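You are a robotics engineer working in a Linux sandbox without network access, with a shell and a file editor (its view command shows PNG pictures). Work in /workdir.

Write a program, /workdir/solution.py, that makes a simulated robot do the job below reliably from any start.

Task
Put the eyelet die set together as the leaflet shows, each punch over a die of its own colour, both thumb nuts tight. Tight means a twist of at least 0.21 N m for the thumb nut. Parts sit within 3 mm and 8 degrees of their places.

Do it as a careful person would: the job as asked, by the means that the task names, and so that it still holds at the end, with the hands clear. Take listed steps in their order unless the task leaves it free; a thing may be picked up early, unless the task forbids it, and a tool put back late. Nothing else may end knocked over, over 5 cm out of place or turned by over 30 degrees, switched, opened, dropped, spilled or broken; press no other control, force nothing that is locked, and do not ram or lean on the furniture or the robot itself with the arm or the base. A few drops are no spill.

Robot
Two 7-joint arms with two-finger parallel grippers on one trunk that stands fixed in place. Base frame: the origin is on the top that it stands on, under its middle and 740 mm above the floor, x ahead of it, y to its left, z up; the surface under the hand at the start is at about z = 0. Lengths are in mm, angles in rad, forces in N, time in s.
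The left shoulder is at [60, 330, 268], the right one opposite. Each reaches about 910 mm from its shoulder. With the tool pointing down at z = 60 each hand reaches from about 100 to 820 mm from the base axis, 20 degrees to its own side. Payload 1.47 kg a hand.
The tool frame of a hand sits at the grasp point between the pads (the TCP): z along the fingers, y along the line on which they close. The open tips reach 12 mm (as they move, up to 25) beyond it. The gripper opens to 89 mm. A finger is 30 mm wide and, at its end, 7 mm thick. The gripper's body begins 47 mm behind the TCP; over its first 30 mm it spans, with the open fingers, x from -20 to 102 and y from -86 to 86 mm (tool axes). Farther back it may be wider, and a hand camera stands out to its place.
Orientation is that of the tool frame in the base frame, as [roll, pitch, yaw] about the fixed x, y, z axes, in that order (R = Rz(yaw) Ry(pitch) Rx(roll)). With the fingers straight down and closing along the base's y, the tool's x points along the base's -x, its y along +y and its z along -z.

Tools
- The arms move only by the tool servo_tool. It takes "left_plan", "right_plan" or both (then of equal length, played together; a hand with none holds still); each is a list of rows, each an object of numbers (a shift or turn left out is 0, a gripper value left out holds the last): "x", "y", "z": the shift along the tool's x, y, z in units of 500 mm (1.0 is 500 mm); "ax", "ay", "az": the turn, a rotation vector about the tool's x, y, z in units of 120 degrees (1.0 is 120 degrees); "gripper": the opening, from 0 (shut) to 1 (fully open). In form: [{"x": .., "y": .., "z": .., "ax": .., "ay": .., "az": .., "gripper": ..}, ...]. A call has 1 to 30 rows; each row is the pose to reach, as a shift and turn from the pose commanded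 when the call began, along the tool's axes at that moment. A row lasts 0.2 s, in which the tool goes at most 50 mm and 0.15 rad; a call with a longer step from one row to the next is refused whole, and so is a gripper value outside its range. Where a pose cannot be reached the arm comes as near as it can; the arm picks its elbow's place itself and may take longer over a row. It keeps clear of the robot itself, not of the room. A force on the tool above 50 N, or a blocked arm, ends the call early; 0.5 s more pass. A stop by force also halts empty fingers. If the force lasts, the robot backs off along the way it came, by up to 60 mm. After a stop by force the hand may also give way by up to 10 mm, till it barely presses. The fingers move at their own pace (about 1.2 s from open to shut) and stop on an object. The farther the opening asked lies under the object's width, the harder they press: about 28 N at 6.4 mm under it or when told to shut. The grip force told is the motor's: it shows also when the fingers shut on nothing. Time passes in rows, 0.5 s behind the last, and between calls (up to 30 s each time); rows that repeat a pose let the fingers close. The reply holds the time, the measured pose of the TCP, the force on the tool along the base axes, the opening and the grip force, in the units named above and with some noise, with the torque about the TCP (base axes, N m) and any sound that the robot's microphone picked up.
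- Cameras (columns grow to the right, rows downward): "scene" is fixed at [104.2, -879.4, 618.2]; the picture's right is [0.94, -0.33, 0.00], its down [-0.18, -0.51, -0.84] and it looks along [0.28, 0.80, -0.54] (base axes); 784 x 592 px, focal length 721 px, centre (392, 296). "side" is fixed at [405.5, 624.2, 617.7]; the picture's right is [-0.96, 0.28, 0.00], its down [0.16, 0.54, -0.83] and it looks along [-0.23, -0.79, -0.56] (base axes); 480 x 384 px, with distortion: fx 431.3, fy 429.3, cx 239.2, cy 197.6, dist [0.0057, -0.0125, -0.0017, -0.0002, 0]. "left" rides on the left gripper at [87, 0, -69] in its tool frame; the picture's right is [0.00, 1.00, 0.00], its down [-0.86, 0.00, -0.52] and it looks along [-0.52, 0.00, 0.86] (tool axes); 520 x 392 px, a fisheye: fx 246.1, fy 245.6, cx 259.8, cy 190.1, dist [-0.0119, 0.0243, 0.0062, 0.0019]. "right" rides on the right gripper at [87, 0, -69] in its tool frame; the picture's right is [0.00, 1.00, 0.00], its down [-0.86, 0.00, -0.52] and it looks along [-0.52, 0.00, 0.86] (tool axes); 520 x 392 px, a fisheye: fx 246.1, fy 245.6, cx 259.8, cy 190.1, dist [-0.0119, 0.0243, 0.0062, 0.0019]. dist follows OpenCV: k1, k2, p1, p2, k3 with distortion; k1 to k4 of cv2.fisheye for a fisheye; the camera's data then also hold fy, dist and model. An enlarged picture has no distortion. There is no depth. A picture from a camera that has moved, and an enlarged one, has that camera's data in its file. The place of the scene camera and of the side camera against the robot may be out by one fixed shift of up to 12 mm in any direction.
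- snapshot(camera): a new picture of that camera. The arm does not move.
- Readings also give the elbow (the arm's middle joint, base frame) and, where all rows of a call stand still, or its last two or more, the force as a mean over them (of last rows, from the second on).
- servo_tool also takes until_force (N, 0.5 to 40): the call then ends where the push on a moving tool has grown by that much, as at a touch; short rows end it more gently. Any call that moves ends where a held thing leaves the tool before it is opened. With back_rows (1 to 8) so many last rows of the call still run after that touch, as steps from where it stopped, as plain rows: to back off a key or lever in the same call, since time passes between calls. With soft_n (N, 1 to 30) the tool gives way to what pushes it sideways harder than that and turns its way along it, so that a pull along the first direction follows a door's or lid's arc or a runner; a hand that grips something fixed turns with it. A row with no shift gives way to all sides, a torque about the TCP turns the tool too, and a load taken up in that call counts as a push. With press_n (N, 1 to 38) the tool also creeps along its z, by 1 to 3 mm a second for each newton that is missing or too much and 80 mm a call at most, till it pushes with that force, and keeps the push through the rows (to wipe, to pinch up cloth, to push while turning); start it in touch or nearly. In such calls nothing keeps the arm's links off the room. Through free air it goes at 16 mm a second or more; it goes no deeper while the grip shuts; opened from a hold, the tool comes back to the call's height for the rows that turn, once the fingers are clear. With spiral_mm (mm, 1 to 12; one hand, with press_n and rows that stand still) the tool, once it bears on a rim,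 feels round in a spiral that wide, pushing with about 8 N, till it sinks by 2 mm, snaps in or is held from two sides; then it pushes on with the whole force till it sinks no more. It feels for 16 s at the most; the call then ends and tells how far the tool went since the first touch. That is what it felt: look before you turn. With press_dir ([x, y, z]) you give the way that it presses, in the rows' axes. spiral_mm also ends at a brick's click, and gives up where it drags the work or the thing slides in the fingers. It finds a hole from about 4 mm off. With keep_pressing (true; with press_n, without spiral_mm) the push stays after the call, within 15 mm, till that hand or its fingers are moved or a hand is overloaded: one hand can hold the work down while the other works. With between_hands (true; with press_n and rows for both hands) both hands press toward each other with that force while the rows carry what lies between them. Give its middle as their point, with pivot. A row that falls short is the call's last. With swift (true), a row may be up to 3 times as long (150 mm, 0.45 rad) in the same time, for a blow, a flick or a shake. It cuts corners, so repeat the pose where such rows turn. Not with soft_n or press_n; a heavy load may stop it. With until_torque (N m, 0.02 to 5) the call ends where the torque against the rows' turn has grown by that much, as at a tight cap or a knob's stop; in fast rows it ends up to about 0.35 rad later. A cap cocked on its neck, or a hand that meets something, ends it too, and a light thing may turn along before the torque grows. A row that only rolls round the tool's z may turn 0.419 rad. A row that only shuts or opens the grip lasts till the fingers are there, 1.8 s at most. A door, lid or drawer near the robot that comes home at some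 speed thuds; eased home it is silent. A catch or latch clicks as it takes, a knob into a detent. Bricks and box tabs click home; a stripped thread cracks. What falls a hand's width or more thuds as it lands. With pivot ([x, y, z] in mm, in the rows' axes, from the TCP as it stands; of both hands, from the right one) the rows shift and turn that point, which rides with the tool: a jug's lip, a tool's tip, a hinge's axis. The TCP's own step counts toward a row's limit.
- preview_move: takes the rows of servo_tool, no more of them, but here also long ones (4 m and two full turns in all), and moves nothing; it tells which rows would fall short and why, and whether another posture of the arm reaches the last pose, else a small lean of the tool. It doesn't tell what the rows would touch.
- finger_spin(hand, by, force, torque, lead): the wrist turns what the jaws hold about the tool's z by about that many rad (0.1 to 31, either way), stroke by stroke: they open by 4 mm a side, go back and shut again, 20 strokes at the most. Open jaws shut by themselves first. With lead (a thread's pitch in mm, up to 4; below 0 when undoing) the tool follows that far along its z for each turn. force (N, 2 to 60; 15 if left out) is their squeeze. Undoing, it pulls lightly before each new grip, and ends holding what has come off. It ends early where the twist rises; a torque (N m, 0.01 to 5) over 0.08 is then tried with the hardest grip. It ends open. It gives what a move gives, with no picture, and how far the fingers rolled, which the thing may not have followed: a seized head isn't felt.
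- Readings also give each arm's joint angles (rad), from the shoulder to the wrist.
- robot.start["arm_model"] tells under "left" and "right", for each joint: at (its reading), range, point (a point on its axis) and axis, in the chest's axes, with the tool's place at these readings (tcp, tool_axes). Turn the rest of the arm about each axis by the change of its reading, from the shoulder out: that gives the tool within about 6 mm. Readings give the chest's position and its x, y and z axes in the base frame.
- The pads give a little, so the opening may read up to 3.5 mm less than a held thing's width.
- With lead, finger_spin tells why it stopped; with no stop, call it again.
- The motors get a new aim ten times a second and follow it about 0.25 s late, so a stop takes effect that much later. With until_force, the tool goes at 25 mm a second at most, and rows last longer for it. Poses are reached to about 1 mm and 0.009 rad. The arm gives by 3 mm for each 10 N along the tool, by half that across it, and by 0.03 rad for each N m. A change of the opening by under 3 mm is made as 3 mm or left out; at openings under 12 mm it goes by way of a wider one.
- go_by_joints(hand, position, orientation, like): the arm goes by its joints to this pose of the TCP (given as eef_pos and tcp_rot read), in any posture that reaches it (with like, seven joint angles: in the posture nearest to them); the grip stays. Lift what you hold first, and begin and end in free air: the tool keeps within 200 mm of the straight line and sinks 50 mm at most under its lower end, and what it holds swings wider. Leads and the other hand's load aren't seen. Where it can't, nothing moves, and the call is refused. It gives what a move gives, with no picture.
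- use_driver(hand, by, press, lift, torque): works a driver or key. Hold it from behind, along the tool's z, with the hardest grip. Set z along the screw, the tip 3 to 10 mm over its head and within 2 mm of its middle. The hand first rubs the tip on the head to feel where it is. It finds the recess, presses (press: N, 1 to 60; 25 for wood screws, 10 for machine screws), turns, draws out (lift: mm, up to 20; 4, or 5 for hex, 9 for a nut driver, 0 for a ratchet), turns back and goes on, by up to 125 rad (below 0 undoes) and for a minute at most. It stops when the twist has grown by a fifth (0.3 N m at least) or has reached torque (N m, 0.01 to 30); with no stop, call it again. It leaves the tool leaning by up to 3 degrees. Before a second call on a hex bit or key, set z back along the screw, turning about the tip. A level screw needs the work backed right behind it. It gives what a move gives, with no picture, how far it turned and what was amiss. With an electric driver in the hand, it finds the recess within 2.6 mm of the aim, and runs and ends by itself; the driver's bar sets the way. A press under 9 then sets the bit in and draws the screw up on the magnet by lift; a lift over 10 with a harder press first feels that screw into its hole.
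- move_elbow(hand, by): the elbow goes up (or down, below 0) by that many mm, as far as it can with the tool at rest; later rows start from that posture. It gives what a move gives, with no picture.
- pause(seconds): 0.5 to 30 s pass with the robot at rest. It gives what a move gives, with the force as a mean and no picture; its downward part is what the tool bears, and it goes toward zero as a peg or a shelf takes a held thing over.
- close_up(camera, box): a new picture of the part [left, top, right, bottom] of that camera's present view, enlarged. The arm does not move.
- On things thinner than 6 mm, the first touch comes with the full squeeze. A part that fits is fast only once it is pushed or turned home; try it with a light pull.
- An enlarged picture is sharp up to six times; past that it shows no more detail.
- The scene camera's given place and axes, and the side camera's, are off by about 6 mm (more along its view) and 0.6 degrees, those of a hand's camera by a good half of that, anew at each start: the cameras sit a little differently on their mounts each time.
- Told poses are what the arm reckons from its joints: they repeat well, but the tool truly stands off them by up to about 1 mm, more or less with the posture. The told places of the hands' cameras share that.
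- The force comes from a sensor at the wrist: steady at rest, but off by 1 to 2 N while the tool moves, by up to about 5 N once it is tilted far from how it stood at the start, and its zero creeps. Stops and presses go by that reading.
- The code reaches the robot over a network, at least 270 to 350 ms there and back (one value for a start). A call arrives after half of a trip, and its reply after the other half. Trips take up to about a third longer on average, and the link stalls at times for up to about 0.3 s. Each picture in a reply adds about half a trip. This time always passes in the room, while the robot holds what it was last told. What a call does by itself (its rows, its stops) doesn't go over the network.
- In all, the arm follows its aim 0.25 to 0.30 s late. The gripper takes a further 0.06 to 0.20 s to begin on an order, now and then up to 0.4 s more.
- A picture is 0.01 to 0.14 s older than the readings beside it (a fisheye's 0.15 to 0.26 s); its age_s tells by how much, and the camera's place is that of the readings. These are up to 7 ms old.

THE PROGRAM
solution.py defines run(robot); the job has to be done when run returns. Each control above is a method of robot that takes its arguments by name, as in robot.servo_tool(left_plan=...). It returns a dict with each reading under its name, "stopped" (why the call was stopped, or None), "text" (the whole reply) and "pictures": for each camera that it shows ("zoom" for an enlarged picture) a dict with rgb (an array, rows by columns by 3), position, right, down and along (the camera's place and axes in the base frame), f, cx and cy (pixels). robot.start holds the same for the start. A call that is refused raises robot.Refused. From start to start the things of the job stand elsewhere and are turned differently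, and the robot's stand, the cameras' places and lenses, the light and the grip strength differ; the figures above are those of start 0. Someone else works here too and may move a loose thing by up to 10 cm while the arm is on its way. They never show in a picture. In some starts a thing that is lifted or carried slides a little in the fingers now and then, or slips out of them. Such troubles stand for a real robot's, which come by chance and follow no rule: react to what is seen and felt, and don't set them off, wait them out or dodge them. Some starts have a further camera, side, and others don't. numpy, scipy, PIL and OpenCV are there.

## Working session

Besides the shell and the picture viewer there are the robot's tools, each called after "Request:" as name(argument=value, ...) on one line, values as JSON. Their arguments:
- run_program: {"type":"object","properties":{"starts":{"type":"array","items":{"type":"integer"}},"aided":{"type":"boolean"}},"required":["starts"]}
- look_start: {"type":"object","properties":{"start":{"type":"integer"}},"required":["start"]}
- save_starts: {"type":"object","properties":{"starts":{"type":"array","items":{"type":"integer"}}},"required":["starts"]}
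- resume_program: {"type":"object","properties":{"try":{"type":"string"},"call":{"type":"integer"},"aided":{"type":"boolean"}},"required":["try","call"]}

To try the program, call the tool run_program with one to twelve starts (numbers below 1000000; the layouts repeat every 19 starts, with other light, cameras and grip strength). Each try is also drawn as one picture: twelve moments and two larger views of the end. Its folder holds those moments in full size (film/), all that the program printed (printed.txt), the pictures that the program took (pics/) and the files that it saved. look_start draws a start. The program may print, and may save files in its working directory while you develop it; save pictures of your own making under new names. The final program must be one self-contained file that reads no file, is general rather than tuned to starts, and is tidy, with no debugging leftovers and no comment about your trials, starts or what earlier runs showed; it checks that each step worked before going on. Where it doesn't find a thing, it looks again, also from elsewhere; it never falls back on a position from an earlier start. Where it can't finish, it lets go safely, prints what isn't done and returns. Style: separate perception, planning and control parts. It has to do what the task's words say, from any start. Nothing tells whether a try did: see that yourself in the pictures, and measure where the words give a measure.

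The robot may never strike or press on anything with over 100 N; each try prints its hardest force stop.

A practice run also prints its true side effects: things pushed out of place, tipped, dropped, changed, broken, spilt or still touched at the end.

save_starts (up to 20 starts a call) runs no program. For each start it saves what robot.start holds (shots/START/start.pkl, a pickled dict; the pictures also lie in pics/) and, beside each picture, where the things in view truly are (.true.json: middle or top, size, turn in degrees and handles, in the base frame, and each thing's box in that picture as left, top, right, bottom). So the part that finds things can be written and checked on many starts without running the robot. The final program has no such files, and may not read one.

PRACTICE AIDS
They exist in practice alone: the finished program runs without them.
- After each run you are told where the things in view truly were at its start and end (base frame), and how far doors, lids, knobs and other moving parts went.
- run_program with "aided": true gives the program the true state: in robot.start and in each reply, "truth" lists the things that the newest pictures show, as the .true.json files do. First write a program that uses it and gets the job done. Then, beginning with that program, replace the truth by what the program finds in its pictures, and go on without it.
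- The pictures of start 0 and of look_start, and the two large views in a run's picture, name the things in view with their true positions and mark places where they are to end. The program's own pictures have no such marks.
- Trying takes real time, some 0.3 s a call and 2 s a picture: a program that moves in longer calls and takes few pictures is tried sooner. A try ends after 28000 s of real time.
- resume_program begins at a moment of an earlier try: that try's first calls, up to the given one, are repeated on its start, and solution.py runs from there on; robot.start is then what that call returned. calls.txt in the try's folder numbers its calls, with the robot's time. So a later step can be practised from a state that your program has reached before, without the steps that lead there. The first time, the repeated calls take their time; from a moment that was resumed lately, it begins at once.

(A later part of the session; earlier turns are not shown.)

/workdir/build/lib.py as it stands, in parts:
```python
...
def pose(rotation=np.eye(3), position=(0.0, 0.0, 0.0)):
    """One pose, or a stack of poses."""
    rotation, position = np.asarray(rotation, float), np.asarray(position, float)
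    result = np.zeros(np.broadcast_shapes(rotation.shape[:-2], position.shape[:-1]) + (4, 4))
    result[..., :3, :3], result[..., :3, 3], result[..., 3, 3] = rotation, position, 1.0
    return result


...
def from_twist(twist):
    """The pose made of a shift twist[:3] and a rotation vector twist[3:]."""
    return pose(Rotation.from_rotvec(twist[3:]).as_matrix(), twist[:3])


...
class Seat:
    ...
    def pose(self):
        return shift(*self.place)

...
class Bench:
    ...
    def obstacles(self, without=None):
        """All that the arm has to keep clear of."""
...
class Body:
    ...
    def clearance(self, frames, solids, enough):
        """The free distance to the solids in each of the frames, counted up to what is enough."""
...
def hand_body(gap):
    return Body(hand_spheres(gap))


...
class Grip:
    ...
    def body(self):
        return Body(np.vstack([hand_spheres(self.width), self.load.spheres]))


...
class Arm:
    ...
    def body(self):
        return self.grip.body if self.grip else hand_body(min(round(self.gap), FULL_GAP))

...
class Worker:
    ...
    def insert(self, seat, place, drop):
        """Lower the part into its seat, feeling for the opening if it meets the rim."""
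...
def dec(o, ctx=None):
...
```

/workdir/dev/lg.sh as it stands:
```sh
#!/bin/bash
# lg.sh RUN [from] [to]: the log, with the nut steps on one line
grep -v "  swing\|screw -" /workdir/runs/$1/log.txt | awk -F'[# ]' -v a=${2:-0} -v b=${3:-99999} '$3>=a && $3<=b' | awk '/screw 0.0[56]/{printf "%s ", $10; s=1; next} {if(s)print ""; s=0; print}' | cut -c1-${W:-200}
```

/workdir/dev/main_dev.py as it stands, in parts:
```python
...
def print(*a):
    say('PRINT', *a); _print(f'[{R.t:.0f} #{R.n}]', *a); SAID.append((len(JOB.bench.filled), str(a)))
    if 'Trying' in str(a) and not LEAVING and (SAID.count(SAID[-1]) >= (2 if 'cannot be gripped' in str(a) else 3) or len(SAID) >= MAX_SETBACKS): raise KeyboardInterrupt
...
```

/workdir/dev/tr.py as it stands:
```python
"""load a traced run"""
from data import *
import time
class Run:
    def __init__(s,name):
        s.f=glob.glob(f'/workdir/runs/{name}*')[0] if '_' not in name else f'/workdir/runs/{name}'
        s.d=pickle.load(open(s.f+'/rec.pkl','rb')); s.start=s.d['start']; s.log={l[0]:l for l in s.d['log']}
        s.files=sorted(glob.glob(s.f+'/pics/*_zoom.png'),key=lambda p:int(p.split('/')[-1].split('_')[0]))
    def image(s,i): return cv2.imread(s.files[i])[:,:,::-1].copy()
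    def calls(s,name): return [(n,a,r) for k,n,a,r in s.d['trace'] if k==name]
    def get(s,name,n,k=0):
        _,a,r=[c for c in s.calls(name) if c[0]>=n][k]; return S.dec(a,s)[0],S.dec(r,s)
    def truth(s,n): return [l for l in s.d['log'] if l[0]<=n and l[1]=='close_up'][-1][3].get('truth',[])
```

View /workdir/view/m.png

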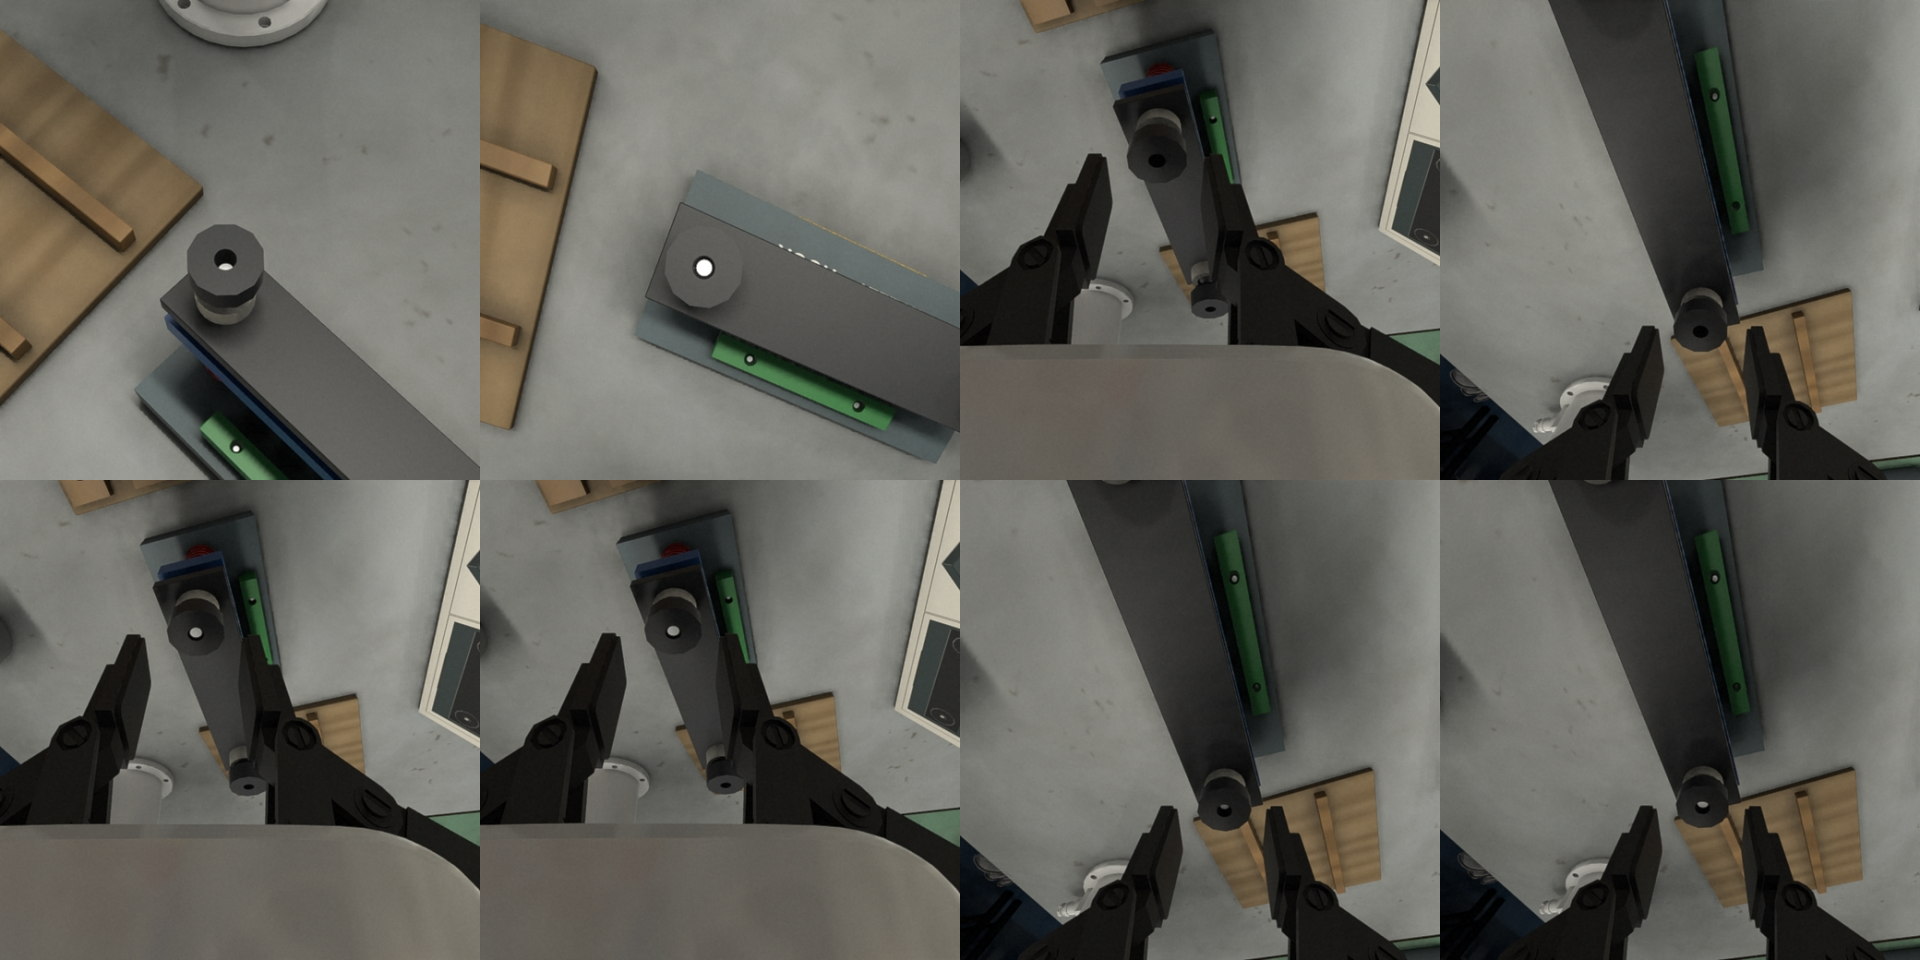

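```bash
cd /workdir; cat src/41_routes.py src/40_kinematics.py; sed -n 40,62p src/25_robot_model.py; python3 dev/calls.py 032_start18 136-146
```

```text
class Body:
    """Spheres that move as one, bundled so that far bundles can be skipped."""

    def __init__(self, spheres):
        self.spheres = spheres
        labels = np.unique(np.round(spheres[:, :3] / 50), axis=0, return_inverse=True)[1].ravel()
        groups = [spheres[labels == label] for label in range(labels.max() + 1)]
        self.bundles = np.stack([np.resize(group[first:first + 12], (12, 4))
                                 for group in groups for first in range(0, len(group), 12)])
        self.centres = self.bundles[..., :3].mean(1)
        spread = norm(self.bundles[..., :3] - self.centres[:, None])
        self.extents = (spread + self.bundles[..., 3]).max(1)

    def clearance(self, frames, solids, enough):
        """The free distance to the solids in each of the frames, counted up to what is enough."""
        centres = apply(frames, self.centres)
        least = np.full(len(frames), float(enough))
        for solid in solids:
            near = solid.distance(centres) - self.extents < least[:, None]
            frame, bundle = np.nonzero(near & (least[:, None] > 0))
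            if len(frame):
                spheres = self.bundles[bundle]
                gaps = solid.distance(apply(frames[frame], spheres[..., :3])) - spheres[..., 3]
                np.minimum.at(least, frame, gaps.min(1))
        return least

    def lifted(self, frame, height=TRAVEL_HEIGHT):
        """The frame raised until the lowest point is at the height."""
        lowest = np.min(apply(frame, self.spheres[:, :3])[:, 2] - self.spheres[:, 3])
        return shift(z=max(0.0, height - lowest)) @ frame


@functools.lru_cache(maxsize=None)
def hand_body(gap):
    return Body(hand_spheres(gap))


def between(start, end, step, step_angle):
    """Poses on the straight way from start to end, without the start."""
    change = inverse(start) @ end
    twist = np.r_[change[:3, 3], rotation_vector(change)]
    count = int(max(norm(twist[:3]) / step, norm(twist[3:]) / step_angle)) + 1
    return [start @ from_twist(twist * (index + 1) / count) for index in range(count)]


def forearm_clearance(arm, joints, solids):
    """The joints' limits keep the forearm off the arm's own base, so that is left out."""
    solids = [solid for solid in solids + arm.kinematics.other_arm
              if norm(solid.frame[:2, 3] - arm.kinematics.shoulder[:2]) > 10]
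    _, points, _ = arm.kinematics.chain(joints)
    spheres = np.concatenate([np.linspace(points[:, 3], points[:, 4], 6, axis=1)[:, 1:],
                              points[:, 6:] + 0.5 * (points[:, 4:5] - points[:, 6:])], 1)
    return np.min([solid.distance(spheres).min(1) for solid in solids], 0) - 50


def effort(joints, other):
    """About how many seconds it takes to go from one posture to another."""
    return norm((joints - other) * [2.0, 1.5, 0.0, 1.5, 1.0, 1.0, 1.0])


def postures(arm, tools, solids):
    """Joint angles for the tool poses, and a cost for each, counted like seconds.

    The cost is infinite out of reach.  It is high where the arm is folded up, stretched out,
    rolled to its end or hemmed in, and near poses that have led to trouble.
    """
    if not len(tools):
        return np.zeros((0, 7)), np.zeros(0)
    joints, reached = arm.kinematics.solve(tools)
    folded = np.maximum(-0.9 - joints[:, 1], 0) + ramp(joints[:, 3], 2.9, 3.15) ** 2
    stretched = np.maximum(1.0 - joints[:, 3], 0)
    costs = 10 * (folded + stretched) + 5 * np.maximum(np.abs(joints[:, 6]) - 2.2, 0)
    for troubled in arm.troubles:
        costs += 12 * ~differ(troubled, tools, 25, 0.35)
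    room = hand_body(40).clearance(tools, arm.kinematics.other_arm, 60)
    reached &= (room > 0) & (forearm_clearance(arm, joints, solids) > 8)
    return joints, np.where(reached, costs + 12 * ramp(room, 60, 0), np.inf)


@dataclass
class Route:
    postures: np.ndarray
    tools: np.ndarray
    clearance: float


def detours(start, goal, body):
    """Lists of stops between two poses: none, higher up, and by the middle of the bench."""
    yield []
    for height in (170, 240):
        yield [body.lifted(start, height), body.lifted(goal, height)]
    for x, facing in itertools.product((330, 260, 400), (goal, start)):
        hub = frame_along(-Z, facing[:3, 0], (x, 0.25 * (start[1, 3] + goal[1, 3]), 270))
        yield [hub]
        yield [body.lifted(start, 200), hub, body.lifted(goal, 200)]
        yield [shift(x=80) @ start, hub, shift(x=80) @ goal]


def plan_route(arm, goal, body, solids, margin=12.0):
    """A clear way through joint space to the goal, high above the loose parts, or None."""
    def clearances(tools):
        return np.array([body.clearance(tools, group, 60).min() for group in groups])

    groups = solids, arm.kinematics.other_arm, [HEADROOM]
    least = np.minimum(margin, clearances(np.stack([arm.pose, goal])) - 2)
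    for stops in detours(arm.pose, goal, body):
        joints, reached = arm.kinematics.solve(np.stack(stops + [goal]))
        corners = np.vstack([arm.joints, joints[reached]])
        if not reached[-1]:
            return None
        steps = np.vstack([np.linspace(a, b, int(np.abs(b - a).max() / 0.03) + 2)[1:]
                           for a, b in zip(corners, corners[1:])])
        tools = arm.kinematics.chain(steps)[0]
        free = clearances(tools)
        if (free > least).all() and forearm_clearance(arm, steps, solids).min() > -5:
            tools[-1] = goal
            return Route(corners[1:], tools, free.min())
    return None


def camera_poses(target, distance, tilts):
    """Tool poses that show the target above the fingers, and the directions they look from."""
    sights = np.vstack([direction(tilt, circle_angles(8 if tilt else 1)) for tilt in tilts])
    sights = np.repeat(sights, 16, axis=0)
    rolls = direction(np.pi / 2, np.resize(circle_angles(16), len(sights)))
    eyes = frame_along(-sights, rolls, target + distance * sights)
    return eyes @ inverse(shift(*CAMERA[:3, 3]) @ turn(Y, -0.245)), sights


def out_of_sight(target, tools, solids):
    """For each tool pose: whether something stands between its camera and the target."""
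    screens = [solid for solid in solids if not solid.floor and solid.distance(target) > 12]
    return hidden(screens, target, (tools @ CAMERA)[:, :3, 3], 8.0)


def plan_looks(arm, target, distance, count, solids, body, varied=False):
    """Tool poses for pictures of the target from well separated directions, in a handy order.

    Varied pictures also differ in the turn of the hand.
    """
    tools, sights = camera_poses(target, distance, (0.0, 0.24, 0.48, 0.7))
    usable = body.clearance(tools, solids + [HEADROOM], 25) > 18
    usable &= ~out_of_sight(target, tools, solids)
    tools, sights = tools[usable], sights[usable]
    joints, costs = postures(arm, tools, solids)
    slant = np.arccos(sights[:, 2])
    costs += 6 * slant if count == 1 else 8 * np.maximum(slant - 0.5, 0)
    chosen, posture = [], arm.joints
    while len(chosen) < count and np.isfinite(costs).any():
        best = np.argmin(costs + effort(joints, posture))
        chosen.append(tools[best])
        posture = joints[best]
        costs[sights @ sights[best] > np.cos(0.44)] = np.inf
        if varied:
            costs[np.abs(joints[:, 6] - posture[6]) < 0.9] = np.inf
    return chosen
# ======================================================================================
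# Planning
# ======================================================================================

class Kinematics:
    """One arm's chain.  Its third joint is kept at zero, which holds the elbow up."""

    WRIST_LENGTH = 247.0
    LIMIT_MARGIN = np.array([0.1, 0.1, 0.1, 0.01, 0.1, 0.1, 0.1])

    def __init__(self, start, side):
        model = start["arm_model"][side]
        chest = pose(np.transpose(start["chest axes"]), start["chest position"])
        self.rest, self.limits = np.array(model["at"]), np.array(model["range"])
        self.points = apply(chest, model["point"])
        self.axes = unit(rotate(chest, model["axis"]))
        self.tool = chest @ pose(np.transpose(model["tool_axes"]), model["tcp"])
        self.shoulder = self.points[0]
        self.other_arm = [cylinder(radius, z, *self.shoulder[:2] * [1, -1])
                          for radius, z in ((98, (0, 160)), (133, (160, 620)))]

    def chain(self, joints):
        """The tool's poses and the joints' points and axes for rows of joint angles."""
        frames, points, axes = pose(position=np.zeros((len(joints), 3))), [], []
        for point, axis, angles in zip(self.points, self.axes, (joints - self.rest).T):
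            points.append(frames[:, :3, :3] @ point + frames[:, :3, 3])
            axes.append(frames[:, :3, :3] @ axis)
            frames = frames @ shift(*point) @ turn(axis, angles) @ shift(*-point)
        return frames @ self.tool, np.stack(points, 1), np.stack(axes, 1)

    def solve(self, targets):
        """Joint angles for a stack of tool poses, and whether each pose is well within reach."""
        wrist = targets[:, :3, 3] - self.WRIST_LENGTH * targets[:, :3, 2] - self.shoulder
        joints = np.tile([0.0, -0.2, 0.0, 2.1, 0.0, 1.2, 0.0], (len(targets), 1))
        joints[:, 0] = np.arctan2(wrist[:, 1], wrist[:, 0]) * self.axes[0, 2]
        tools, _, axes = self.chain(joints)
        roll = (inverse(tools) @ targets)[:, :2, :2]
        angle = np.arctan2(roll[:, 1, 0] - roll[:, 0, 1], roll[:, 0, 0] + roll[:, 1, 1])
        joints[:, 6] = angle * dot(axes[:, 6], tools[:, :3, 2])
        for _ in range(16):
            tools, points, axes = self.chain(joints)
            error = np.hstack([(targets - tools)[:, :3, 3] / 300,
                               rotation_vector(targets @ inverse(tools))])
            if np.abs(error).max() < 1e-4:
                break
            levers = np.cross(axes, tools[:, None, :3, 3] - points) / 300
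            jacobian = np.concatenate([levers, axes], 2)
            jacobian[:, 2] = 0
            gram = np.swapaxes(jacobian, 1, 2) @ jacobian + 1e-3 * np.eye(6)
            step = (jacobian @ np.linalg.solve(gram, error[..., None]))[..., 0]
            joints += step / np.maximum(1, np.abs(step).max(1, keepdims=True) / 0.5)
        joints[:, 6] = (joints[:, 6] + np.pi) % (2 * np.pi) - np.pi
        low, high = self.limits[:, 0] + self.LIMIT_MARGIN, self.limits[:, 1] - self.LIMIT_MARGIN
        inside = ((joints > low) & (joints < high)).all(1) & (np.abs(joints[:, 0]) < 2.2)
        regular = (joints[:, 3] > 0.6) & (np.abs(joints[:, 4]) < 1.7) & (joints[:, 5] > 0.25)
        return joints, (norm(error) < 2e-3) & inside & regular
    ]
    central = [
        (np.linspace([38, 0, -128], [80, 0, -96], 4), 15.0),
        (grid([0], [0], [-180, -210, -240]), 45.0),
        (np.array([[0, -42, -175]]), 17.0),
    ]
    parts = mirrored + [(points * [1, -1, 1], radius) for points, radius in mirrored] + central
    spheres = np.vstack([np.c_[points, np.full(len(points), radius)] for points, radius in parts])
    spheres[:, 3] += 0.03 * np.clip(-20 - spheres[:, 2], 0, 200)
    return spheres


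TABLE = box((-60, 900), (-1200, 1200), (-100, 0), floor=True)
WALL = box((830, 900), (-1200, 1200), (0, 1000))
MAST = [cylinder(48, (0, 100)), box((-115, 80), (-26, 26), (95, 124)),
        bar((15, 0, 120), (-60, 0, 700), 26)]
TRUNK = MAST + [cylinder(radius, z, 60, y) for y in (-330, 330)
                for radius, z in ((66, (0, 14)), (52, (0, 330)))]
SHOULDERS = [cylinder(radius, z, 60, y) for y in (-330, 330)
             for radius, z in ((66, (90, 190)), (85, (190, 620)))]
BACKDROP = box((0, 200), (-900, 900), (0, 312)).moved(shift(x=490) @ turn(Y, np.pi / 6))
HEADROOM = box((-60, 900), (-1200, 1200), (-100, 110), floor=True)
TRAVEL_HEIGHT = 132.0
136 l 2 [14.92  9.27 -6.7   0.01  0.02  0.13] -> [374.8, -173.3, 160.9] [ 0.56  0.92  0.92  1.13 -0.75  1.68 -0.18] F [0.2, 0.1, -0.1] M [-0.02, 0.01, -0.01] 20.0 []
137 l 24 [ 34.38   0.47 113.9    0.    -0.    -0.  ] -> [373.6, -172.6, 41.0] [ 0.55  1.05  0.86  1.28 -0.83  1.46 -0.11] F [-0.1, -0.4, 0.3] M [0.02, -0.05, -0.02] 20.0 []
138 l 5 [ 4.13 -0.28 10.32 -0.    0.   -0.  ] -> [374.3, -173.4, 30.3] [ 0.55  1.07  0.85  1.26 -0.83  1.45 -0.1 ] F [0.4, 0.0, 0.0] M [-0.02, 0.03, 0.01] 20.0 []
139 l 1 [0. 0. 0. 0. 0. 0.] -> [374.2, -173.6, 30.4] [ 0.56  1.07  0.85  1.26 -0.83  1.45 -0.1 ] F [0.3, 0.0, 0.1] M [0.01, 0.02, 0.0] 26.8 []
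140 l 10 [ -37.83    0.82 -124.5     0.      0.      0.  ] -> [373.1, -173.7, 161.2] [ 0.57  0.92  0.92  1.13 -0.74  1.69 -0.17] F [0.0, -0.1, 0.5] M [0.01, -0.03, -0.02] 26.8 []
141 l 26 [-698.56 -186.06   53.91   -0.29    0.15   -1.47] -> [601.7, 291.7, 304.8] [-0.55  0.39  0.87  1.45 -0.42  1.53 -0.32] F [-0.3, 2.0, 1.0] M [-0.21, -0.05, 0.02] 26.8 ['stops so far: 1, the hardest at 52 N', 'ol passed its limit at 52 N (the readings are from after the stop); the commanded pose is now the measured one']
142 l 1 [0. 0. 0. 0. 0. 0.] -> [268.0, 751.0, 310.5] [-1.16 -0.03  0.04  1.84  0.01  1.34 -0.33] F [-0.6, 0.2, 0.2] M [0.0, -0.09, 0.02] 26.8 ['stops so far: 1, the hardest at 52 N']
143 l 1 [ 0.7   2.12  0.52  0.01 -0.    0.  ] -> [272.1, 749.0, 310.0] [-1.15 -0.04  0.05  1.85 -0.01  1.33 -0.31] F [-0.5, 0.6, 0.2] M [-0.07, -0.07, 0.02] 26.8 ['stops so far: 1, the hardest at 52 N']
144 l 1 [0. 0. 0. 0. 0. 0.] -> [272.0, 749.0, 309.8] [-1.15 -0.04  0.05  1.85 -0.01  1.33 -0.31] F [-0.5, 0.5, 0.2] M [-0.07, -0.08, 0.02] 26.8 ['stops so far: 1, the hardest at 52 N']
145 l 1 [0. 0. 0. 0. 0. 0.] -> [272.0, 749.0, 309.9] [-1.15 -0.04  0.05  1.85 -0.01  1.33 -0.31] F [-0.4, 0.6, 0.2] M [-0.07, -0.07, 0.02] 26.8 ['stops so far: 1, the hardest at 52 N']
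146 l 1 [0. 0. 0. 0. 0. 0.] -> [272.0, 749.0, 309.9] [-1.15 -0.04  0.05  1.85 -0.01  1.33 -0.31] F [-0.5, 0.5, 0.2] M [-0.05, -0.07, 0.01] 26.8 ['stops so far: 1, the hardest at 52 N']
```

```bash
cd /workdir/dev; cat > /tmp/c1.py <<'EOF'
import sys; sys.path.insert(0,'/workdir/dev')
from tr import *
R=Run('032_start18')
p=[p for p in R.d['points'] if p[0]<=140][-1]
class Rb: start=R.start
s=S.dec(p[2],Rb); b=s['bench']
for l in b.leaflets: print('leaflet',l.pose[:3,3],np.degrees(np.arctan2(l.pose[1,0],l.pose[0,0])),l.match,l.evidence)
print([(x.shape.name,x.centre) for x in b.boards])
r0=R.log[140][3]; T=S.pose(S.Rotation.from_euler('xyz',r0['left_tcp_rot']).as_matrix(),r0['left_eef_pos'])
rows=R.log[141][2]['left_plan']; body=S.hand_body(27); sol=b.obstacles()
for k,r in enumerate(rows):
    P=T@S.from_twist(np.r_[r['x']*500,r['y']*500,r['z']*500,np.array([r['ax'],r['ay'],r['az']])*2*np.pi/3])
    cl=[body.clearance(P[None],[x],80)[0] for x in sol]
    if k>12: print(k+1,P[:3,3],P[:3,2],P[:3,0],round(min(cl),1),np.argmin(cl))
print(R.log[141][3]['text'][-700:])
EOF
python3 /tmp/c1.py; ls ../runs/032_start18/pics | head -5
```

```text
leaflet [486.11 -47.53   0.  ] -0.12267016736626334 0.6288503232335145 1255.6370360647165
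leaflet [536.4  659.03   0.  ] 0.020931800232378818 0.746623470581312 143.44252600916684
[('tool board', array([286.5 , 173.89,  16.5 ])), ('heel board', array([284.16, 404.24,  14.  ])), ('plate rack', array([ 310.65, -312.36,   10.5 ]))]
14 [594.49 137.92 296.23] [-0.13  0.15 -0.98] [ 0.66 -0.73 -0.2 ] 17.2 67
15 [601.96 170.15 298.09] [-0.13  0.14 -0.98] [ 0.7  -0.68 -0.19] 12.2 67
16 [607.41 202.62 299.85] [-0.14  0.13 -0.98] [ 0.75 -0.64 -0.19] 29.2 67
17 [610.81 235.19 301.51] [-0.14  0.11 -0.98] [ 0.79 -0.59 -0.18] 46.8 67
18 [612.19 267.73 303.07] [-0.14  0.1  -0.99] [ 0.83 -0.54 -0.17] 74.7 67
19 [611.57 300.1  304.53] [-0.14  0.09 -0.99] [ 0.86 -0.49 -0.16] 80.0 0
20 [608.96 332.19 305.88] [-0.13  0.08 -0.99] [ 0.89 -0.43 -0.15] 80.0 0
21 [604.4  363.87 307.13] [-0.13  0.06 -0.99] [ 0.92 -0.37 -0.14] 80.0 0
22 [597.94 395.01 308.27] [-0.13  0.05 -0.99] [ 0.94 -0.31 -0.14] 72.3 69
23 [589.63 425.49 309.3 ] [-0.12  0.04 -0.99] [ 0.96 -0.25 -0.13] 75.8 69
24 [579.53 455.21 310.22] [-0.12  0.03 -0.99] [ 0.97 -0.19 -0.12] 80.0 0
25 [567.69 484.05 311.03] [-0.11  0.02 -0.99] [ 0.99 -0.13 -0.11] 80.0 0
26 [554.2  511.91 311.73] [-0.1   0.02 -0.99] [ 0.99 -0.06 -0.1 ] 80.0 0
lbow: [202.8, 369.9, 526.2]
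right_eef_pos: [271.4, -748.9, 310.2]
right_tcp_rot: [3.14, 0.0, -0.786]
right_ft_force: [-0.3, 0.1, 0.3]
right_moment: [-0.03, -0.04, -0.01]
right_finger_gap: 88.8
right_finger_force: 0.2
right_joint angles: [-1.007, -0.035, -0.096, 1.845, -0.005, 1.332, -0.314]
right_elbow: [78.1, -368.1, 562.8]
left joints allow a turn about the tool's z of: [2.967, -3.491]
chest position: [0.2, 0.1, 268.2]
chest axes: [[1.0, 0.0001, 0.0], [-0.0001, 1.0, -0.0001], [0.0, 0.0001, 1.0]]
stops so far: 1, the hardest at 52 N
stopped in row 22 (left hand): the force on the tool passed its limit at 52 N (the readings are from after the stop); the commanded pose is now the measured one
000_left.json
000_left.png
000_right.json
000_right.png
000_scene.json
```

View /workdir/runs/032_start18/film.png

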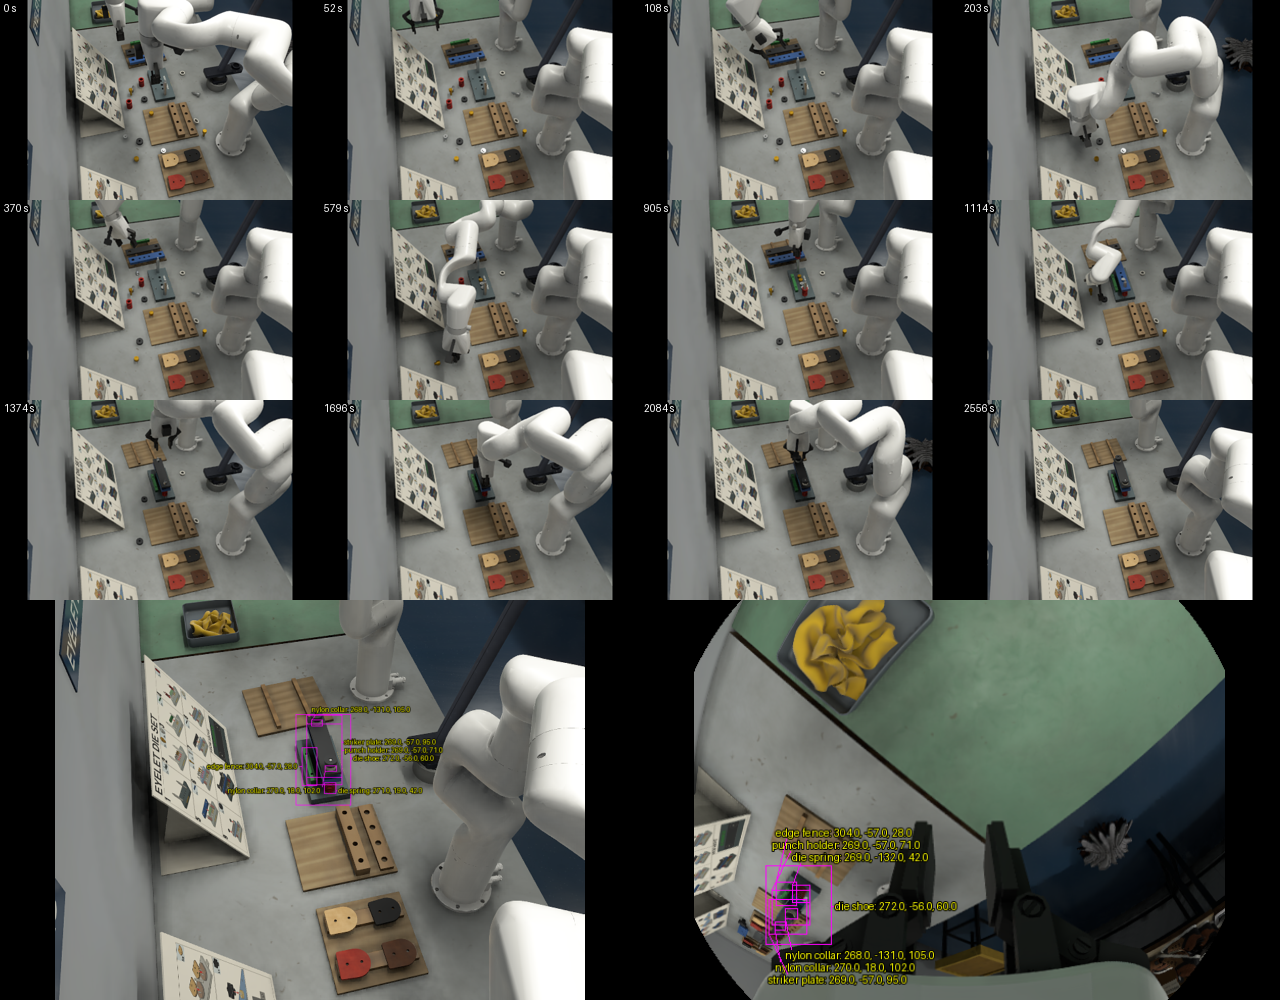

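```bash
cd /workdir; dev/lg.sh 032_start0 480; echo; dev/lg.sh 032_start2 238 256;echo;  dev/lg.sh 032_start2 296 325
```

```text
[1044 #483 p178]   fit_die_set die shoe[ 450.4 -139.6   59.9] tilt0.2 m0.76 t0.42 e1231 | d[ 0.39  0.4  -0.07] tilt0 dyaw0.55 moved[ 0.38 -0.07 -0.32] (2s)
[1044 #483 p178]   fit_at_seat hook punch[ 447.2 -100.9   67.7] tilt1.9 m0.82 t0.95 e94 | d[ 0.23  1.09 -0.32] tilt0 at[-0.83 -0.68  0.02] 
[1044 #483 p178] FILL striker plate 0
[1044 #483 p178]   plan_move right c1 lean-0 held[ 0.    0.   22.67] w42 g0 p1 way2 gap+14 
[1044 #483 p178]   plan_move left NONE (2s)
[1059 #490 p181]   inspect striker plate[ 366.4 -387.4   24.1] tilt0.1 m0.88 t0.99 e1533 | d[ 0.39  0.62 -0.93] tilt0 dyaw-0.08 (3s)
[1059 #490 p181]   plan_move right c2 lean-0 held[ 0.    0.   22.67] w42 g0 p1 way2 gap+14 
[1076 #496 p183]   fit_in_hand striker plate[ 366.4 -388.1   24.4] tilt0.2 m0.83 t1.00 e351 | d[ 0.39 -0.06 -0.64] tilt0 dyaw-179.92 moved[-0.42  0.51  0.07] rot0.2 
[1083 #499 p184]   fit_in_hand striker plate[ 453.8 -139.2  137.4] tilt0.2 m0.82 t0.99 e346 | d[0.78 0.79 0.42] tilt0 dyaw-179.74 moved[ 0.07  0.06 -0.06] rot0.1 
[1085 #501 p185]   fit_die_set die shoe[ 450.6 -139.3   60.4] tilt0.1 m0.44 t0.00 e24 | d[0.56 0.74 0.43] tilt0 dyaw0.46 moved[0.48 0.3  0.18] 
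[1085 #501 p185] PRINT Trying again: the die set is not where it was
[1088 #503 p186]   fit_in_hand striker plate[ 375.  -151.9  136.2] tilt0.3 m0.86 t1.00 e364 | d[ 0.    1.08 -0.84] tilt0 dyaw-179.67 moved[-0.11  0.    0.16] rot0.1 
[1104 #508 p186] look_around [ 450.13 -139.63   60.25]
[1117 #516 p190] FILL striker plate 0
[1117 #516 p190]   plan_move right NONE 
[1117 #516 p190]   plan_move left NONE 
[1117 #516 p190]   plan_move right NONE 
[1117 #516 p190]   plan_move left NONE 
[1117 #516 p190]   plan_move right NONE 
[1117 #516 p190]   plan_move left NONE 
[1141 #523 p193]   inspect striker plate[245.7 -80.4   3.4] tilt2.1 m0.88 t0.00 e1445 | d[-0.3   0.6  -0.58] tilt0 dyaw-179.53 
[1141 #523 p193]   plan_move right NONE 
[1141 #523 p193]   plan_move right NONE 
[1141 #523 p193]   plan_move right NONE 
[1141 #523 p193] PRINT Trying again: the striker plate cannot be gripped where it lies
[1141 #523 p193] FILL striker plate 0
[1141 #523 p193]   plan_move right NONE 
[1141 #523 p193]   plan_move left NONE 
[1141 #523 p193]   plan_move right NONE 
[1141 #523 p193]   plan_move left NONE 
[1141 #523 p193]   plan_move right NONE 
[1141 #523 p193]   plan_move left NONE 
[1156 #529 p196]   inspect striker plate[245.8 -80.5   4. ] tilt2.0 m0.89 t0.00 e1459 | d[-0.17  0.46  0.04] tilt0 dyaw0.43 
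[1156 #529 p196]   plan_move right NONE 
[1156 #529 p196]   plan_move right NONE 
[1156 #529 p196]   plan_move right NONE 
[1156 #529 p196] PRINT Trying again: the striker plate cannot be gripped where it lies
[1156 #529 p196] PRINT dev stop

[579 #241 p91]   inspect spring[290.6 215.2  20.5] tilt91.5 m0.64 t0.98 e211 | d[-0.41 -0.84 -1.48] tilt89 (6s)
[579 #241 p91]   plan_move right c14 lean-60 held[-27.68   0.    34.82] w27.0 g5 p3 way2 gap+8 
[602 #247 p93]   fit_in_hand spring[291.5 216.2  21.5] tilt89.9 m0.76 t0.99 e94 | d[ 0.5   0.23 -0.5 ] tilt90 moved[-0.79 -0.14 -0.67] rot1.9 
[616 #251 p94]   fit_in_hand spring[  69.7 -133.6  153.2] tilt0.4 m0.93 t0.94 e122 | d[-0.26 -0.64 -0.83] tilt180 moved[ 0.14 -0.05 -0.19] rot0.1 
[616 #252 p95]   fit_die_set die shoe[ 137.7 -165.8   59.9] tilt0.0 m0.34 t0.29 e-25 | d[-0.32 -0.81 -0.08] tilt0 dyaw-0.56 moved[-0.29 -0.3  -0.33] 
[616 #252 p95] PRINT Trying again: the die set is not where it was
[619 #254 p96]   fit_in_hand spring[  70.  -133.4  153.6] tilt0.3 m0.92 t0.95 e121 | d[-0.03 -0.37 -0.4 ] tilt180 moved[ 0.03  0.03 -0.03] rot0.0 

[729 #300 p111]   fit_die_set die shoe[ 137.9 -165.6   59.9] tilt0.1 m0.71 t0.85 e914 | d[-0.13 -0.56 -0.13] tilt0 dyaw-0.08 moved[-0.33  0.21 -0.38] 
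[729 #300 p111]   fit_at_seat spring[  69.9 -133.6   41.4] tilt0.1 m0.88 t1.00 e199 | d[-1.07 -0.61 -0.56] tilt0 at[-0.02  0.03 -0.31] 
[729 #300 p111] FILL spring 75
[729 #300 p111]   plan_move right c16 lean-0 held[-3.5   0.   44.82] w27.0 g1 p0 way2 gap+14 
[729 #300 p111]   plan_move left c17 lean-0 held[ 0.    0.   44.82] w27.0 g0 p1 way2 gap+14 
[742 #306 p114]   inspect spring[276.7 -79.9  22. ] tilt0.0 m0.91 t1.00 e384 | d[-0.34  0.12  0.  ] tilt180 (4s)
[742 #306 p114]   plan_move right c15 lean-0 held[-3.5   0.   44.82] w27.0 g1 p0 way2 gap+14 
[763 #313 p115] PRINT Trying again: the fingers did not get a good hold of the spring
[763 #313 p115] look_around [276.66 -79.88  22.  ]
[773 #321 p119] FILL spring 75
[773 #321 p119]   plan_move right c15 lean-0 held[-3.5   0.   44.82] w27.0 g1 p0 way2 gap+14 
[773 #321 p119]   plan_move left c17 lean-0 held[ 0.    0.   44.82] w27.0 g0 p1 way2 gap+14 
```

```bash
cd /workdir; dev/lg.sh 032_start4 104 | grep -v NONE
```

```text
[210 #106 p41]   fit_in_hand eyelet die[320.1 -61.3  41.1] tilt0.0 m0.74 t0.50 e53 | d[ 0.12 -0.26 -0.86] tilt2 moved[-0.17  0.01  0.13] rot0.3 
[210 #107 p42]   fit_die_set die shoe[ 321.4 -100.4   60.2] tilt0.1 m0.79 t0.89 e316 | d[ 0.42 -0.45  0.16] tilt0 dyaw0.35 moved[-1.03 -0.38 -0.09] 
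[215 #109 p42]   insert drop 0.3 at[-0.28  0.07  0.55] F[-0.1 -0.2 -0.6] 
[225 #115 p44]   fit_die_set die shoe[ 321.6 -100.    60.3] tilt0.1 m0.75 t0.91 e714 | d[0.65 0.02 0.31] tilt0 dyaw0.32 moved[0.29 0.5  0.06] 
[225 #115 p44]   fit_at_seat eyelet die[319.2 -61.   22. ] tilt0.6 m0.79 t0.60 e90 | d[ 1.19  0.03 -0.98] tilt0 at[-0.07  0.04 -1.03] 
[225 #115 p44] FILL eyelet die -13
[225 #115 p44]   plan_move right c6 lean-0 held[-3.5   0.   35.99] w20.0 g2 p1 way2 gap+14 
[225 #115 p44]   plan_move left c4 lean-0 held[-3.5   0.   35.99] w20.0 g2 p0 way2 gap+14 
[235 #121 p47]   inspect eyelet die[500.8   8.8  13. ] tilt0.0 m0.68 t0.60 e137 | d[ 0.84 -0.15  0.  ] tilt0 (3s)
[235 #121 p47]   plan_move left c4 lean-0 held[-3.5   0.   35.99] w20.0 g2 p0 way2 gap+14 
[251 #127 p49]   fit_in_hand eyelet die[501.2   8.4  12.9] tilt2.7 m0.66 t0.60 e47 | d[ 1.24 -0.59 -0.12] tilt1 moved[-0.07 -0.07  0.41] rot2.4 
[255 #128 p49]    stop: stopped in row 10 (left hand): the held thing left the tool; the commanded pose is now the [502.7   4.7 168.2] F [-0.1, -0.3, -0.3] M [0.05, -0.01, -0.01] gap 0.0 []
[255 #128 p49] PRINT Trying again: stopped in row 10 (left hand): the held thing left the tool; the commanded pose is now the measured one
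[256 #129 p49] look_around [502.7   4.6 168.1]
[272 #139 p50] FILL eyelet die -13
[314 #145 p53]   inspect eyelet die[468.  141.3  10. ] tilt90.0 m0.61 t0.60 e116 | d[ 0.99  0.28 -0.  ] tilt90 (2s)
[314 #145 p53]   plan_move left c22 lean-180 held[  0.   -16.    32.12] w12 g20 p1 way2 gap+14 REST[140.81 -22.81  10.  ] tilt90 (4s)
[344 #151 p55]   fit_in_hand eyelet die[467.7 142.2  10. ] tilt89.8 m0.74 t0.60 e36 | d[ 0.69 -0.8  -0.04] tilt90 moved[-0.27 -0.01  0.11] rot0.1 
[348 #153 p56]   fit_in_hand eyelet die[467.1 141.2 141.6] tilt90.2 m0.74 t0.60 e35 | d[ 1.11 -0.8  -0.45] tilt90 moved[-0.17  0.1   0.22] rot0.3 
[366 #158 p56] FILL eyelet die -13
[366 #158 p56]   plan_move right c18 lean40 held[ 3.28  0.   35.25] w20.0 g8 p6 way2 gap+14 REST[166. -16.   0.] tilt0 (2s)
[366 #158 p56]   plan_move left c19 lean40 held[ 3.28  0.   35.25] w20.0 g8 p7 way2 gap+14 REST[166. -16.   0.] tilt0 (2s)
[382 #164 p59]   inspect eyelet die[150.7 -33.2  10. ] tilt90.0 m0.52 t0.60 e80 | d[ 0.7 -0.2 -0. ] tilt90 (4s)
[382 #164 p59]   plan_move left c18 lean40 held[ 3.28  0.   35.25] w20.0 g8 p6 way2 gap+14 REST[166. -16.   0.] tilt0 (2s)
[403 #170 p61]   fit_in_hand eyelet die[150.5 -32.1   9.7] tilt90.7 m0.64 t0.60 e37 | d[ 0.47  0.88 -0.25] tilt90 moved[-0.47  0.15 -0.36] rot0.6 
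[406 #171 p61]    stop: stopped in row 7 (left hand): the held thing left the tool; the commanded pose is now the  [162.1 -43.2 100.4] F [-0.1, -0.7, 0.0] M [0.1, 0.0, -0.05] gap 0.0 []
[406 #171 p61] PRINT Trying again: stopped in row 7 (left hand): the held thing left the tool; the commanded pose is now the measured one
[409 #173 p61] look_around [162.1 -43.2 100.2]
[420 #181 p65] FILL eyelet die -13
[420 #181 p65]   plan_move right c18 lean15 held[-2.86  0.   38.45] w20.0 g6 p7 way2 gap+14 (4s)
[420 #181 p65]   plan_move left c22 lean15 held[-6.36  0.   38.45] w20.0 g8 p10 way2 gap+8 (3s)
[455 #188 p68]   inspect eyelet die[153.1 -39.4  10.4] tilt68.0 m0.60 t0.60 e114 | d[ 0.14 -0.41  0.4 ] tilt64 (2s)
[455 #188 p68]   plan_move left c21 lean15 held[-6.36  0.   38.45] w20.0 g8 p10 way2 gap+8 (3s)
[477 #194 p70]   fit_in_hand eyelet die[154.  -38.2   9.8] tilt66.2 m0.66 t0.60 e47 | d[ 0.    0.81 -0.24] tilt64 moved[-0.08  0.01  0.05] rot1.7 
[486 #197 p71]   fit_in_hand eyelet die[319.3 -85.8 145.3] tilt0.5 m0.71 t0.60 e55 | d[1.34 0.25 0.27] tilt2 moved[-0.14  0.05  0.04] rot0.3 
[486 #198 p72]   fit_die_set die shoe[ 322.2 -100.6   60.7] tilt0.2 m0.80 t0.90 e553 | d[ 1.23 -0.63  0.69] tilt0 dyaw-0.25 moved[ 0.75 -1.42  0.44] 
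[494 #201 p73]   fit_in_hand eyelet die[319.2 -87.3  41.2] tilt0.0 m0.73 t0.49 e51 | d[ 0.21  0.69 -0.82] tilt2 moved[-0.01  0.    0.09] rot0.0 
[494 #202 p74]   fit_die_set die shoe[321.1 -99.8  59.7] tilt0.1 m0.82 t0.87 e344 | d[ 0.09  0.21 -0.26] tilt0 dyaw0.33 moved[-1.33  0.98 -0.51] 
[499 #204 p74]   insert drop 4.0 at[0.2  0.15 3.64] F[-0.2 -0.5 -0.6] 
[508 #210 p76]   fit_die_set die shoe[ 321.5 -100.3   59.3] tilt0.2 m0.76 t0.95 e831 | d[ 0.49 -0.33 -0.7 ] tilt0 dyaw0.20 moved[ 0.58 -0.66 -0.95] 
[508 #210 p76]   fit_at_seat eyelet die[319.2 -87.5  21.1] tilt1.2 m0.80 t0.60 e92 | d[ 1.23 -0.47 -1.85] tilt0 at[-0.1   0.34 -0.88] 
[508 #210 p76] FILL hook die 13
[508 #210 p76]   plan_move right c9 lean-0 held[ 0.    0.   35.99] w20.0 g1 p1 way2 gap+14 
[508 #210 p76]   plan_move left c7 lean-0 held[ 0.    0.   35.99] w20.0 g1 p0 way2 gap+14 
[508 #210 p76]   plan_move right c9 lean-0 held[ 0.    0.   35.99] w20.0 g1 p1 way2 gap+14 
[508 #210 p76]   plan_move left c7 lean-0 held[ 0.    0.   35.99] w20.0 g1 p0 way2 gap+14 
[523 #216 p79]   inspect hook die[450.3 -12.8  12. ] tilt0.0 m0.69 t0.98 e239 | d[0.29 0.18 1.  ] tilt0 (3s)
[523 #216 p79]   plan_move left c7 lean-0 held[ 0.    0.   35.99] w20.0 g1 p0 way2 gap+14 
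[539 #222 p81]   fit_in_hand hook die[449.8 -13.1  11.9] tilt0.2 m0.77 t1.00 e91 | d[-0.22 -0.14  0.85] tilt0 moved[ 0.43 -0.04  0.35] rot0.5 
[546 #225 p82]   fit_in_hand hook die[ 318.  -113.3  143.8] tilt0.7 m0.74 t1.00 e87 | d[ 0.02 -0.26 -0.15] tilt0 moved[-0.25 -0.02  0.31] rot0.4 
[546 #226 p83]   fit_die_set die shoe[ 321.  -100.4   59.3] tilt0.1 m0.69 t0.92 e386 | d[-0.02 -0.38 -0.67] tilt0 dyaw0.24 moved[-0.61 -0.07 -0.92] 
[554 #229 p84]   fit_in_hand hook die[ 319.3 -113.6   39. ] tilt0.2 m0.00 t0.00 e0 | d[ 0.28 -0.64  0.05] tilt1 moved[-0.  0. -0.] rot0.0 
[554 #230 p85]   fit_die_set die shoe[ 320.9 -100.3   59.9] tilt0.0 m0.80 t0.62 e238 | d[-0.12 -0.33 -0.14] tilt0 dyaw0.30 moved[-0.15  0.15 -0.39] 
[559 #232 p85]   insert drop 0.3 at[-0.22  0.45  0.14] F[-0.3 -0.5 -0.5] 
[568 #238 p87]   fit_die_set die shoe[ 321.4 -100.3   60.4] tilt0.1 m0.65 t0.89 e734 | d[ 0.42 -0.25  0.42] tilt0 dyaw0.22 moved[0.61 0.06 0.17] 
[568 #238 p87]   fit_at_seat hook die[ 319.4 -113.1   22.4] tilt0.7 m0.69 t1.00 e140 | d[ 1.38 -0.13  1.43] tilt0 at[-0.07  0.44  0.26] 
[568 #238 p87] FILL hook die 39
[568 #238 p87]   plan_move right c12 lean-0 held[-3.5   0.   35.99] w20.0 g2 p1 way2 gap+14 
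[568 #238 p87]   plan_move left c10 lean-0 held[ 3.5   0.   35.99] w20.0 g2 p0 way2 gap+14 
[581 #244 p90]   inspect hook die[232.1 -90.4  12. ] tilt0.0 m0.70 t0.99 e247 | d[ 1.14 -0.4   1.  ] tilt0 (4s)
[581 #244 p90]   plan_move left c11 lean-0 held[ 3.5   0.   35.99] w20.0 g2 p0 way2 gap+14 
[599 #250 p92]   fit_in_hand hook die[232.5 -90.4  11.4] tilt0.7 m0.75 t1.00 e83 | d[ 0.49 -0.36  0.43] tilt0 moved[0.09 0.02 0.29] rot0.5 
[606 #253 p93]   fit_in_hand hook die[ 319.1 -139.   144.3] tilt2.1 m0.75 t1.00 e89 | d[ 1.06 -0.05  0.26] tilt0 moved[-0.09 -0.07  0.35] rot1.8 
[606 #254 p94]   fit_die_set die shoe[ 321.3 -100.2   59.7] tilt0.1 m0.67 t0.87 e327 | d[ 0.32 -0.16 -0.3 ] tilt0 dyaw0.26 moved[-0.17  0.09 -0.55] 
[614 #256 p95]   fit_in_hand hook die[ 319.3 -139.2  144.1] tilt2.0 m0.74 t1.00 e86 | d[ 0.29 -0.17  0.08] tilt2 moved[-0.23  0.05 -0.02] rot2.0 
[614 #257 p96]   fit_die_set die shoe[321.6 -99.7  59.7] tilt0.1 m0.77 t0.95 e600 | d[ 0.63  0.27 -0.28] tilt0 dyaw-0.23 moved[ 0.19  0.5  -0.53] 
[622 #259 p97]   fit_in_hand hook die[ 319.1 -139.4  143.3] tilt2.1 m0.78 t1.00 e92 | d[ 1.13 -0.42  0.31] tilt0 moved[ 0.05 -0.07  0.18] rot1.9 
[622 #260 p98]   fit_die_set die shoe[ 321.5 -100.3   59.5] tilt0.1 m0.67 t0.87 e322 | d[ 0.54 -0.28 -0.46] tilt0 dyaw0.12 moved[ 0.05 -0.63 -0.71] 
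[629 #262 p99]   fit_in_hand hook die[ 318.7 -139.4  144. ] tilt1.7 m0.75 t1.00 e89 | d[ 0.68 -0.43  0.05] tilt2 moved[-0.18  0.04 -0.02] rot2.0 
[629 #263 p100]   fit_die_set die shoe[321.2 -99.7  59.2] tilt0.1 m0.75 t0.94 e581 | d[ 0.15  0.28 -0.77] tilt0 dyaw0.25 moved[-0.56  0.65 -1.02] 
[629 #263 p100] PRINT Trying again: held like this, the hook die cannot go to its seat
[632 #265 p101]   fit_in_hand hook die[ 318.8 -139.6  144.2] tilt1.9 m0.74 t1.00 e86 | d[ 0.76 -0.65  0.17] tilt2 moved[-0.12  0.    0.08] rot0.2 
[649 #270 p101] FILL hook die 39
[649 #270 p101]   plan_move right c12 lean-0 held[-3.5   0.   35.99] w20.0 g2 p1 way2 gap+14 
[649 #270 p101]   plan_move left c11 lean-0 held[ 3.5   0.   35.99] w20.0 g2 p0 way2 gap+14 
[662 #276 p104]   inspect hook die[214.4 -80.   12. ] tilt0.0 m0.66 t1.00 e226 | d[ 1.36 -0.01  1.  ] tilt0 (2s)
[662 #276 p104]   plan_move left c11 lean-0 held[ 3.5   0.   35.99] w20.0 g2 p0 way2 gap+14 
[678 #282 p106]   fit_in_hand hook die[213.9 -80.5  11.8] tilt0.2 m0.76 t1.00 e90 | d[ 0.87 -0.45  0.81] tilt0 moved[ 0.13 -0.    0.4 ] rot0.2 
[682 #284 p106]    stop: stopped in row 1 (left hand): the held thing left the tool; the commanded pose is now the  [214.4 -77.1 168.3] F [-0.1, -0.5, -0.2] M [0.08, -0.01, -0.02] gap 0.0 []
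[682 #284 p106] PRINT Trying again: stopped in row 1 (left hand): the held thing left the tool; the commanded pose is now the measured one
[684 #285 p106] look_around [214.4 -77.1 168.3]
[693 #293 p110] FILL hook die 39
[747 #304 p113]   inspect hook die[231.  -45.2  12. ] tilt180.0 m0.78 t1.00 e232 | d[-1.   -0.24  1.  ] tilt180 (3s)
[747 #304 p113] PRINT Trying again: the hook die cannot be gripped where it lies
[747 #304 p113] FILL hook die 39
[785 #310 p116]   inspect hook die[231.6 -45.3  12. ] tilt180.0 m0.83 t0.89 e237 | d[-0.37 -0.32  1.  ] tilt180 (3s)
[785 #310 p116] PRINT Trying again: the hook die cannot be gripped where it lies
[785 #310 p116] PRINT dev stop
```

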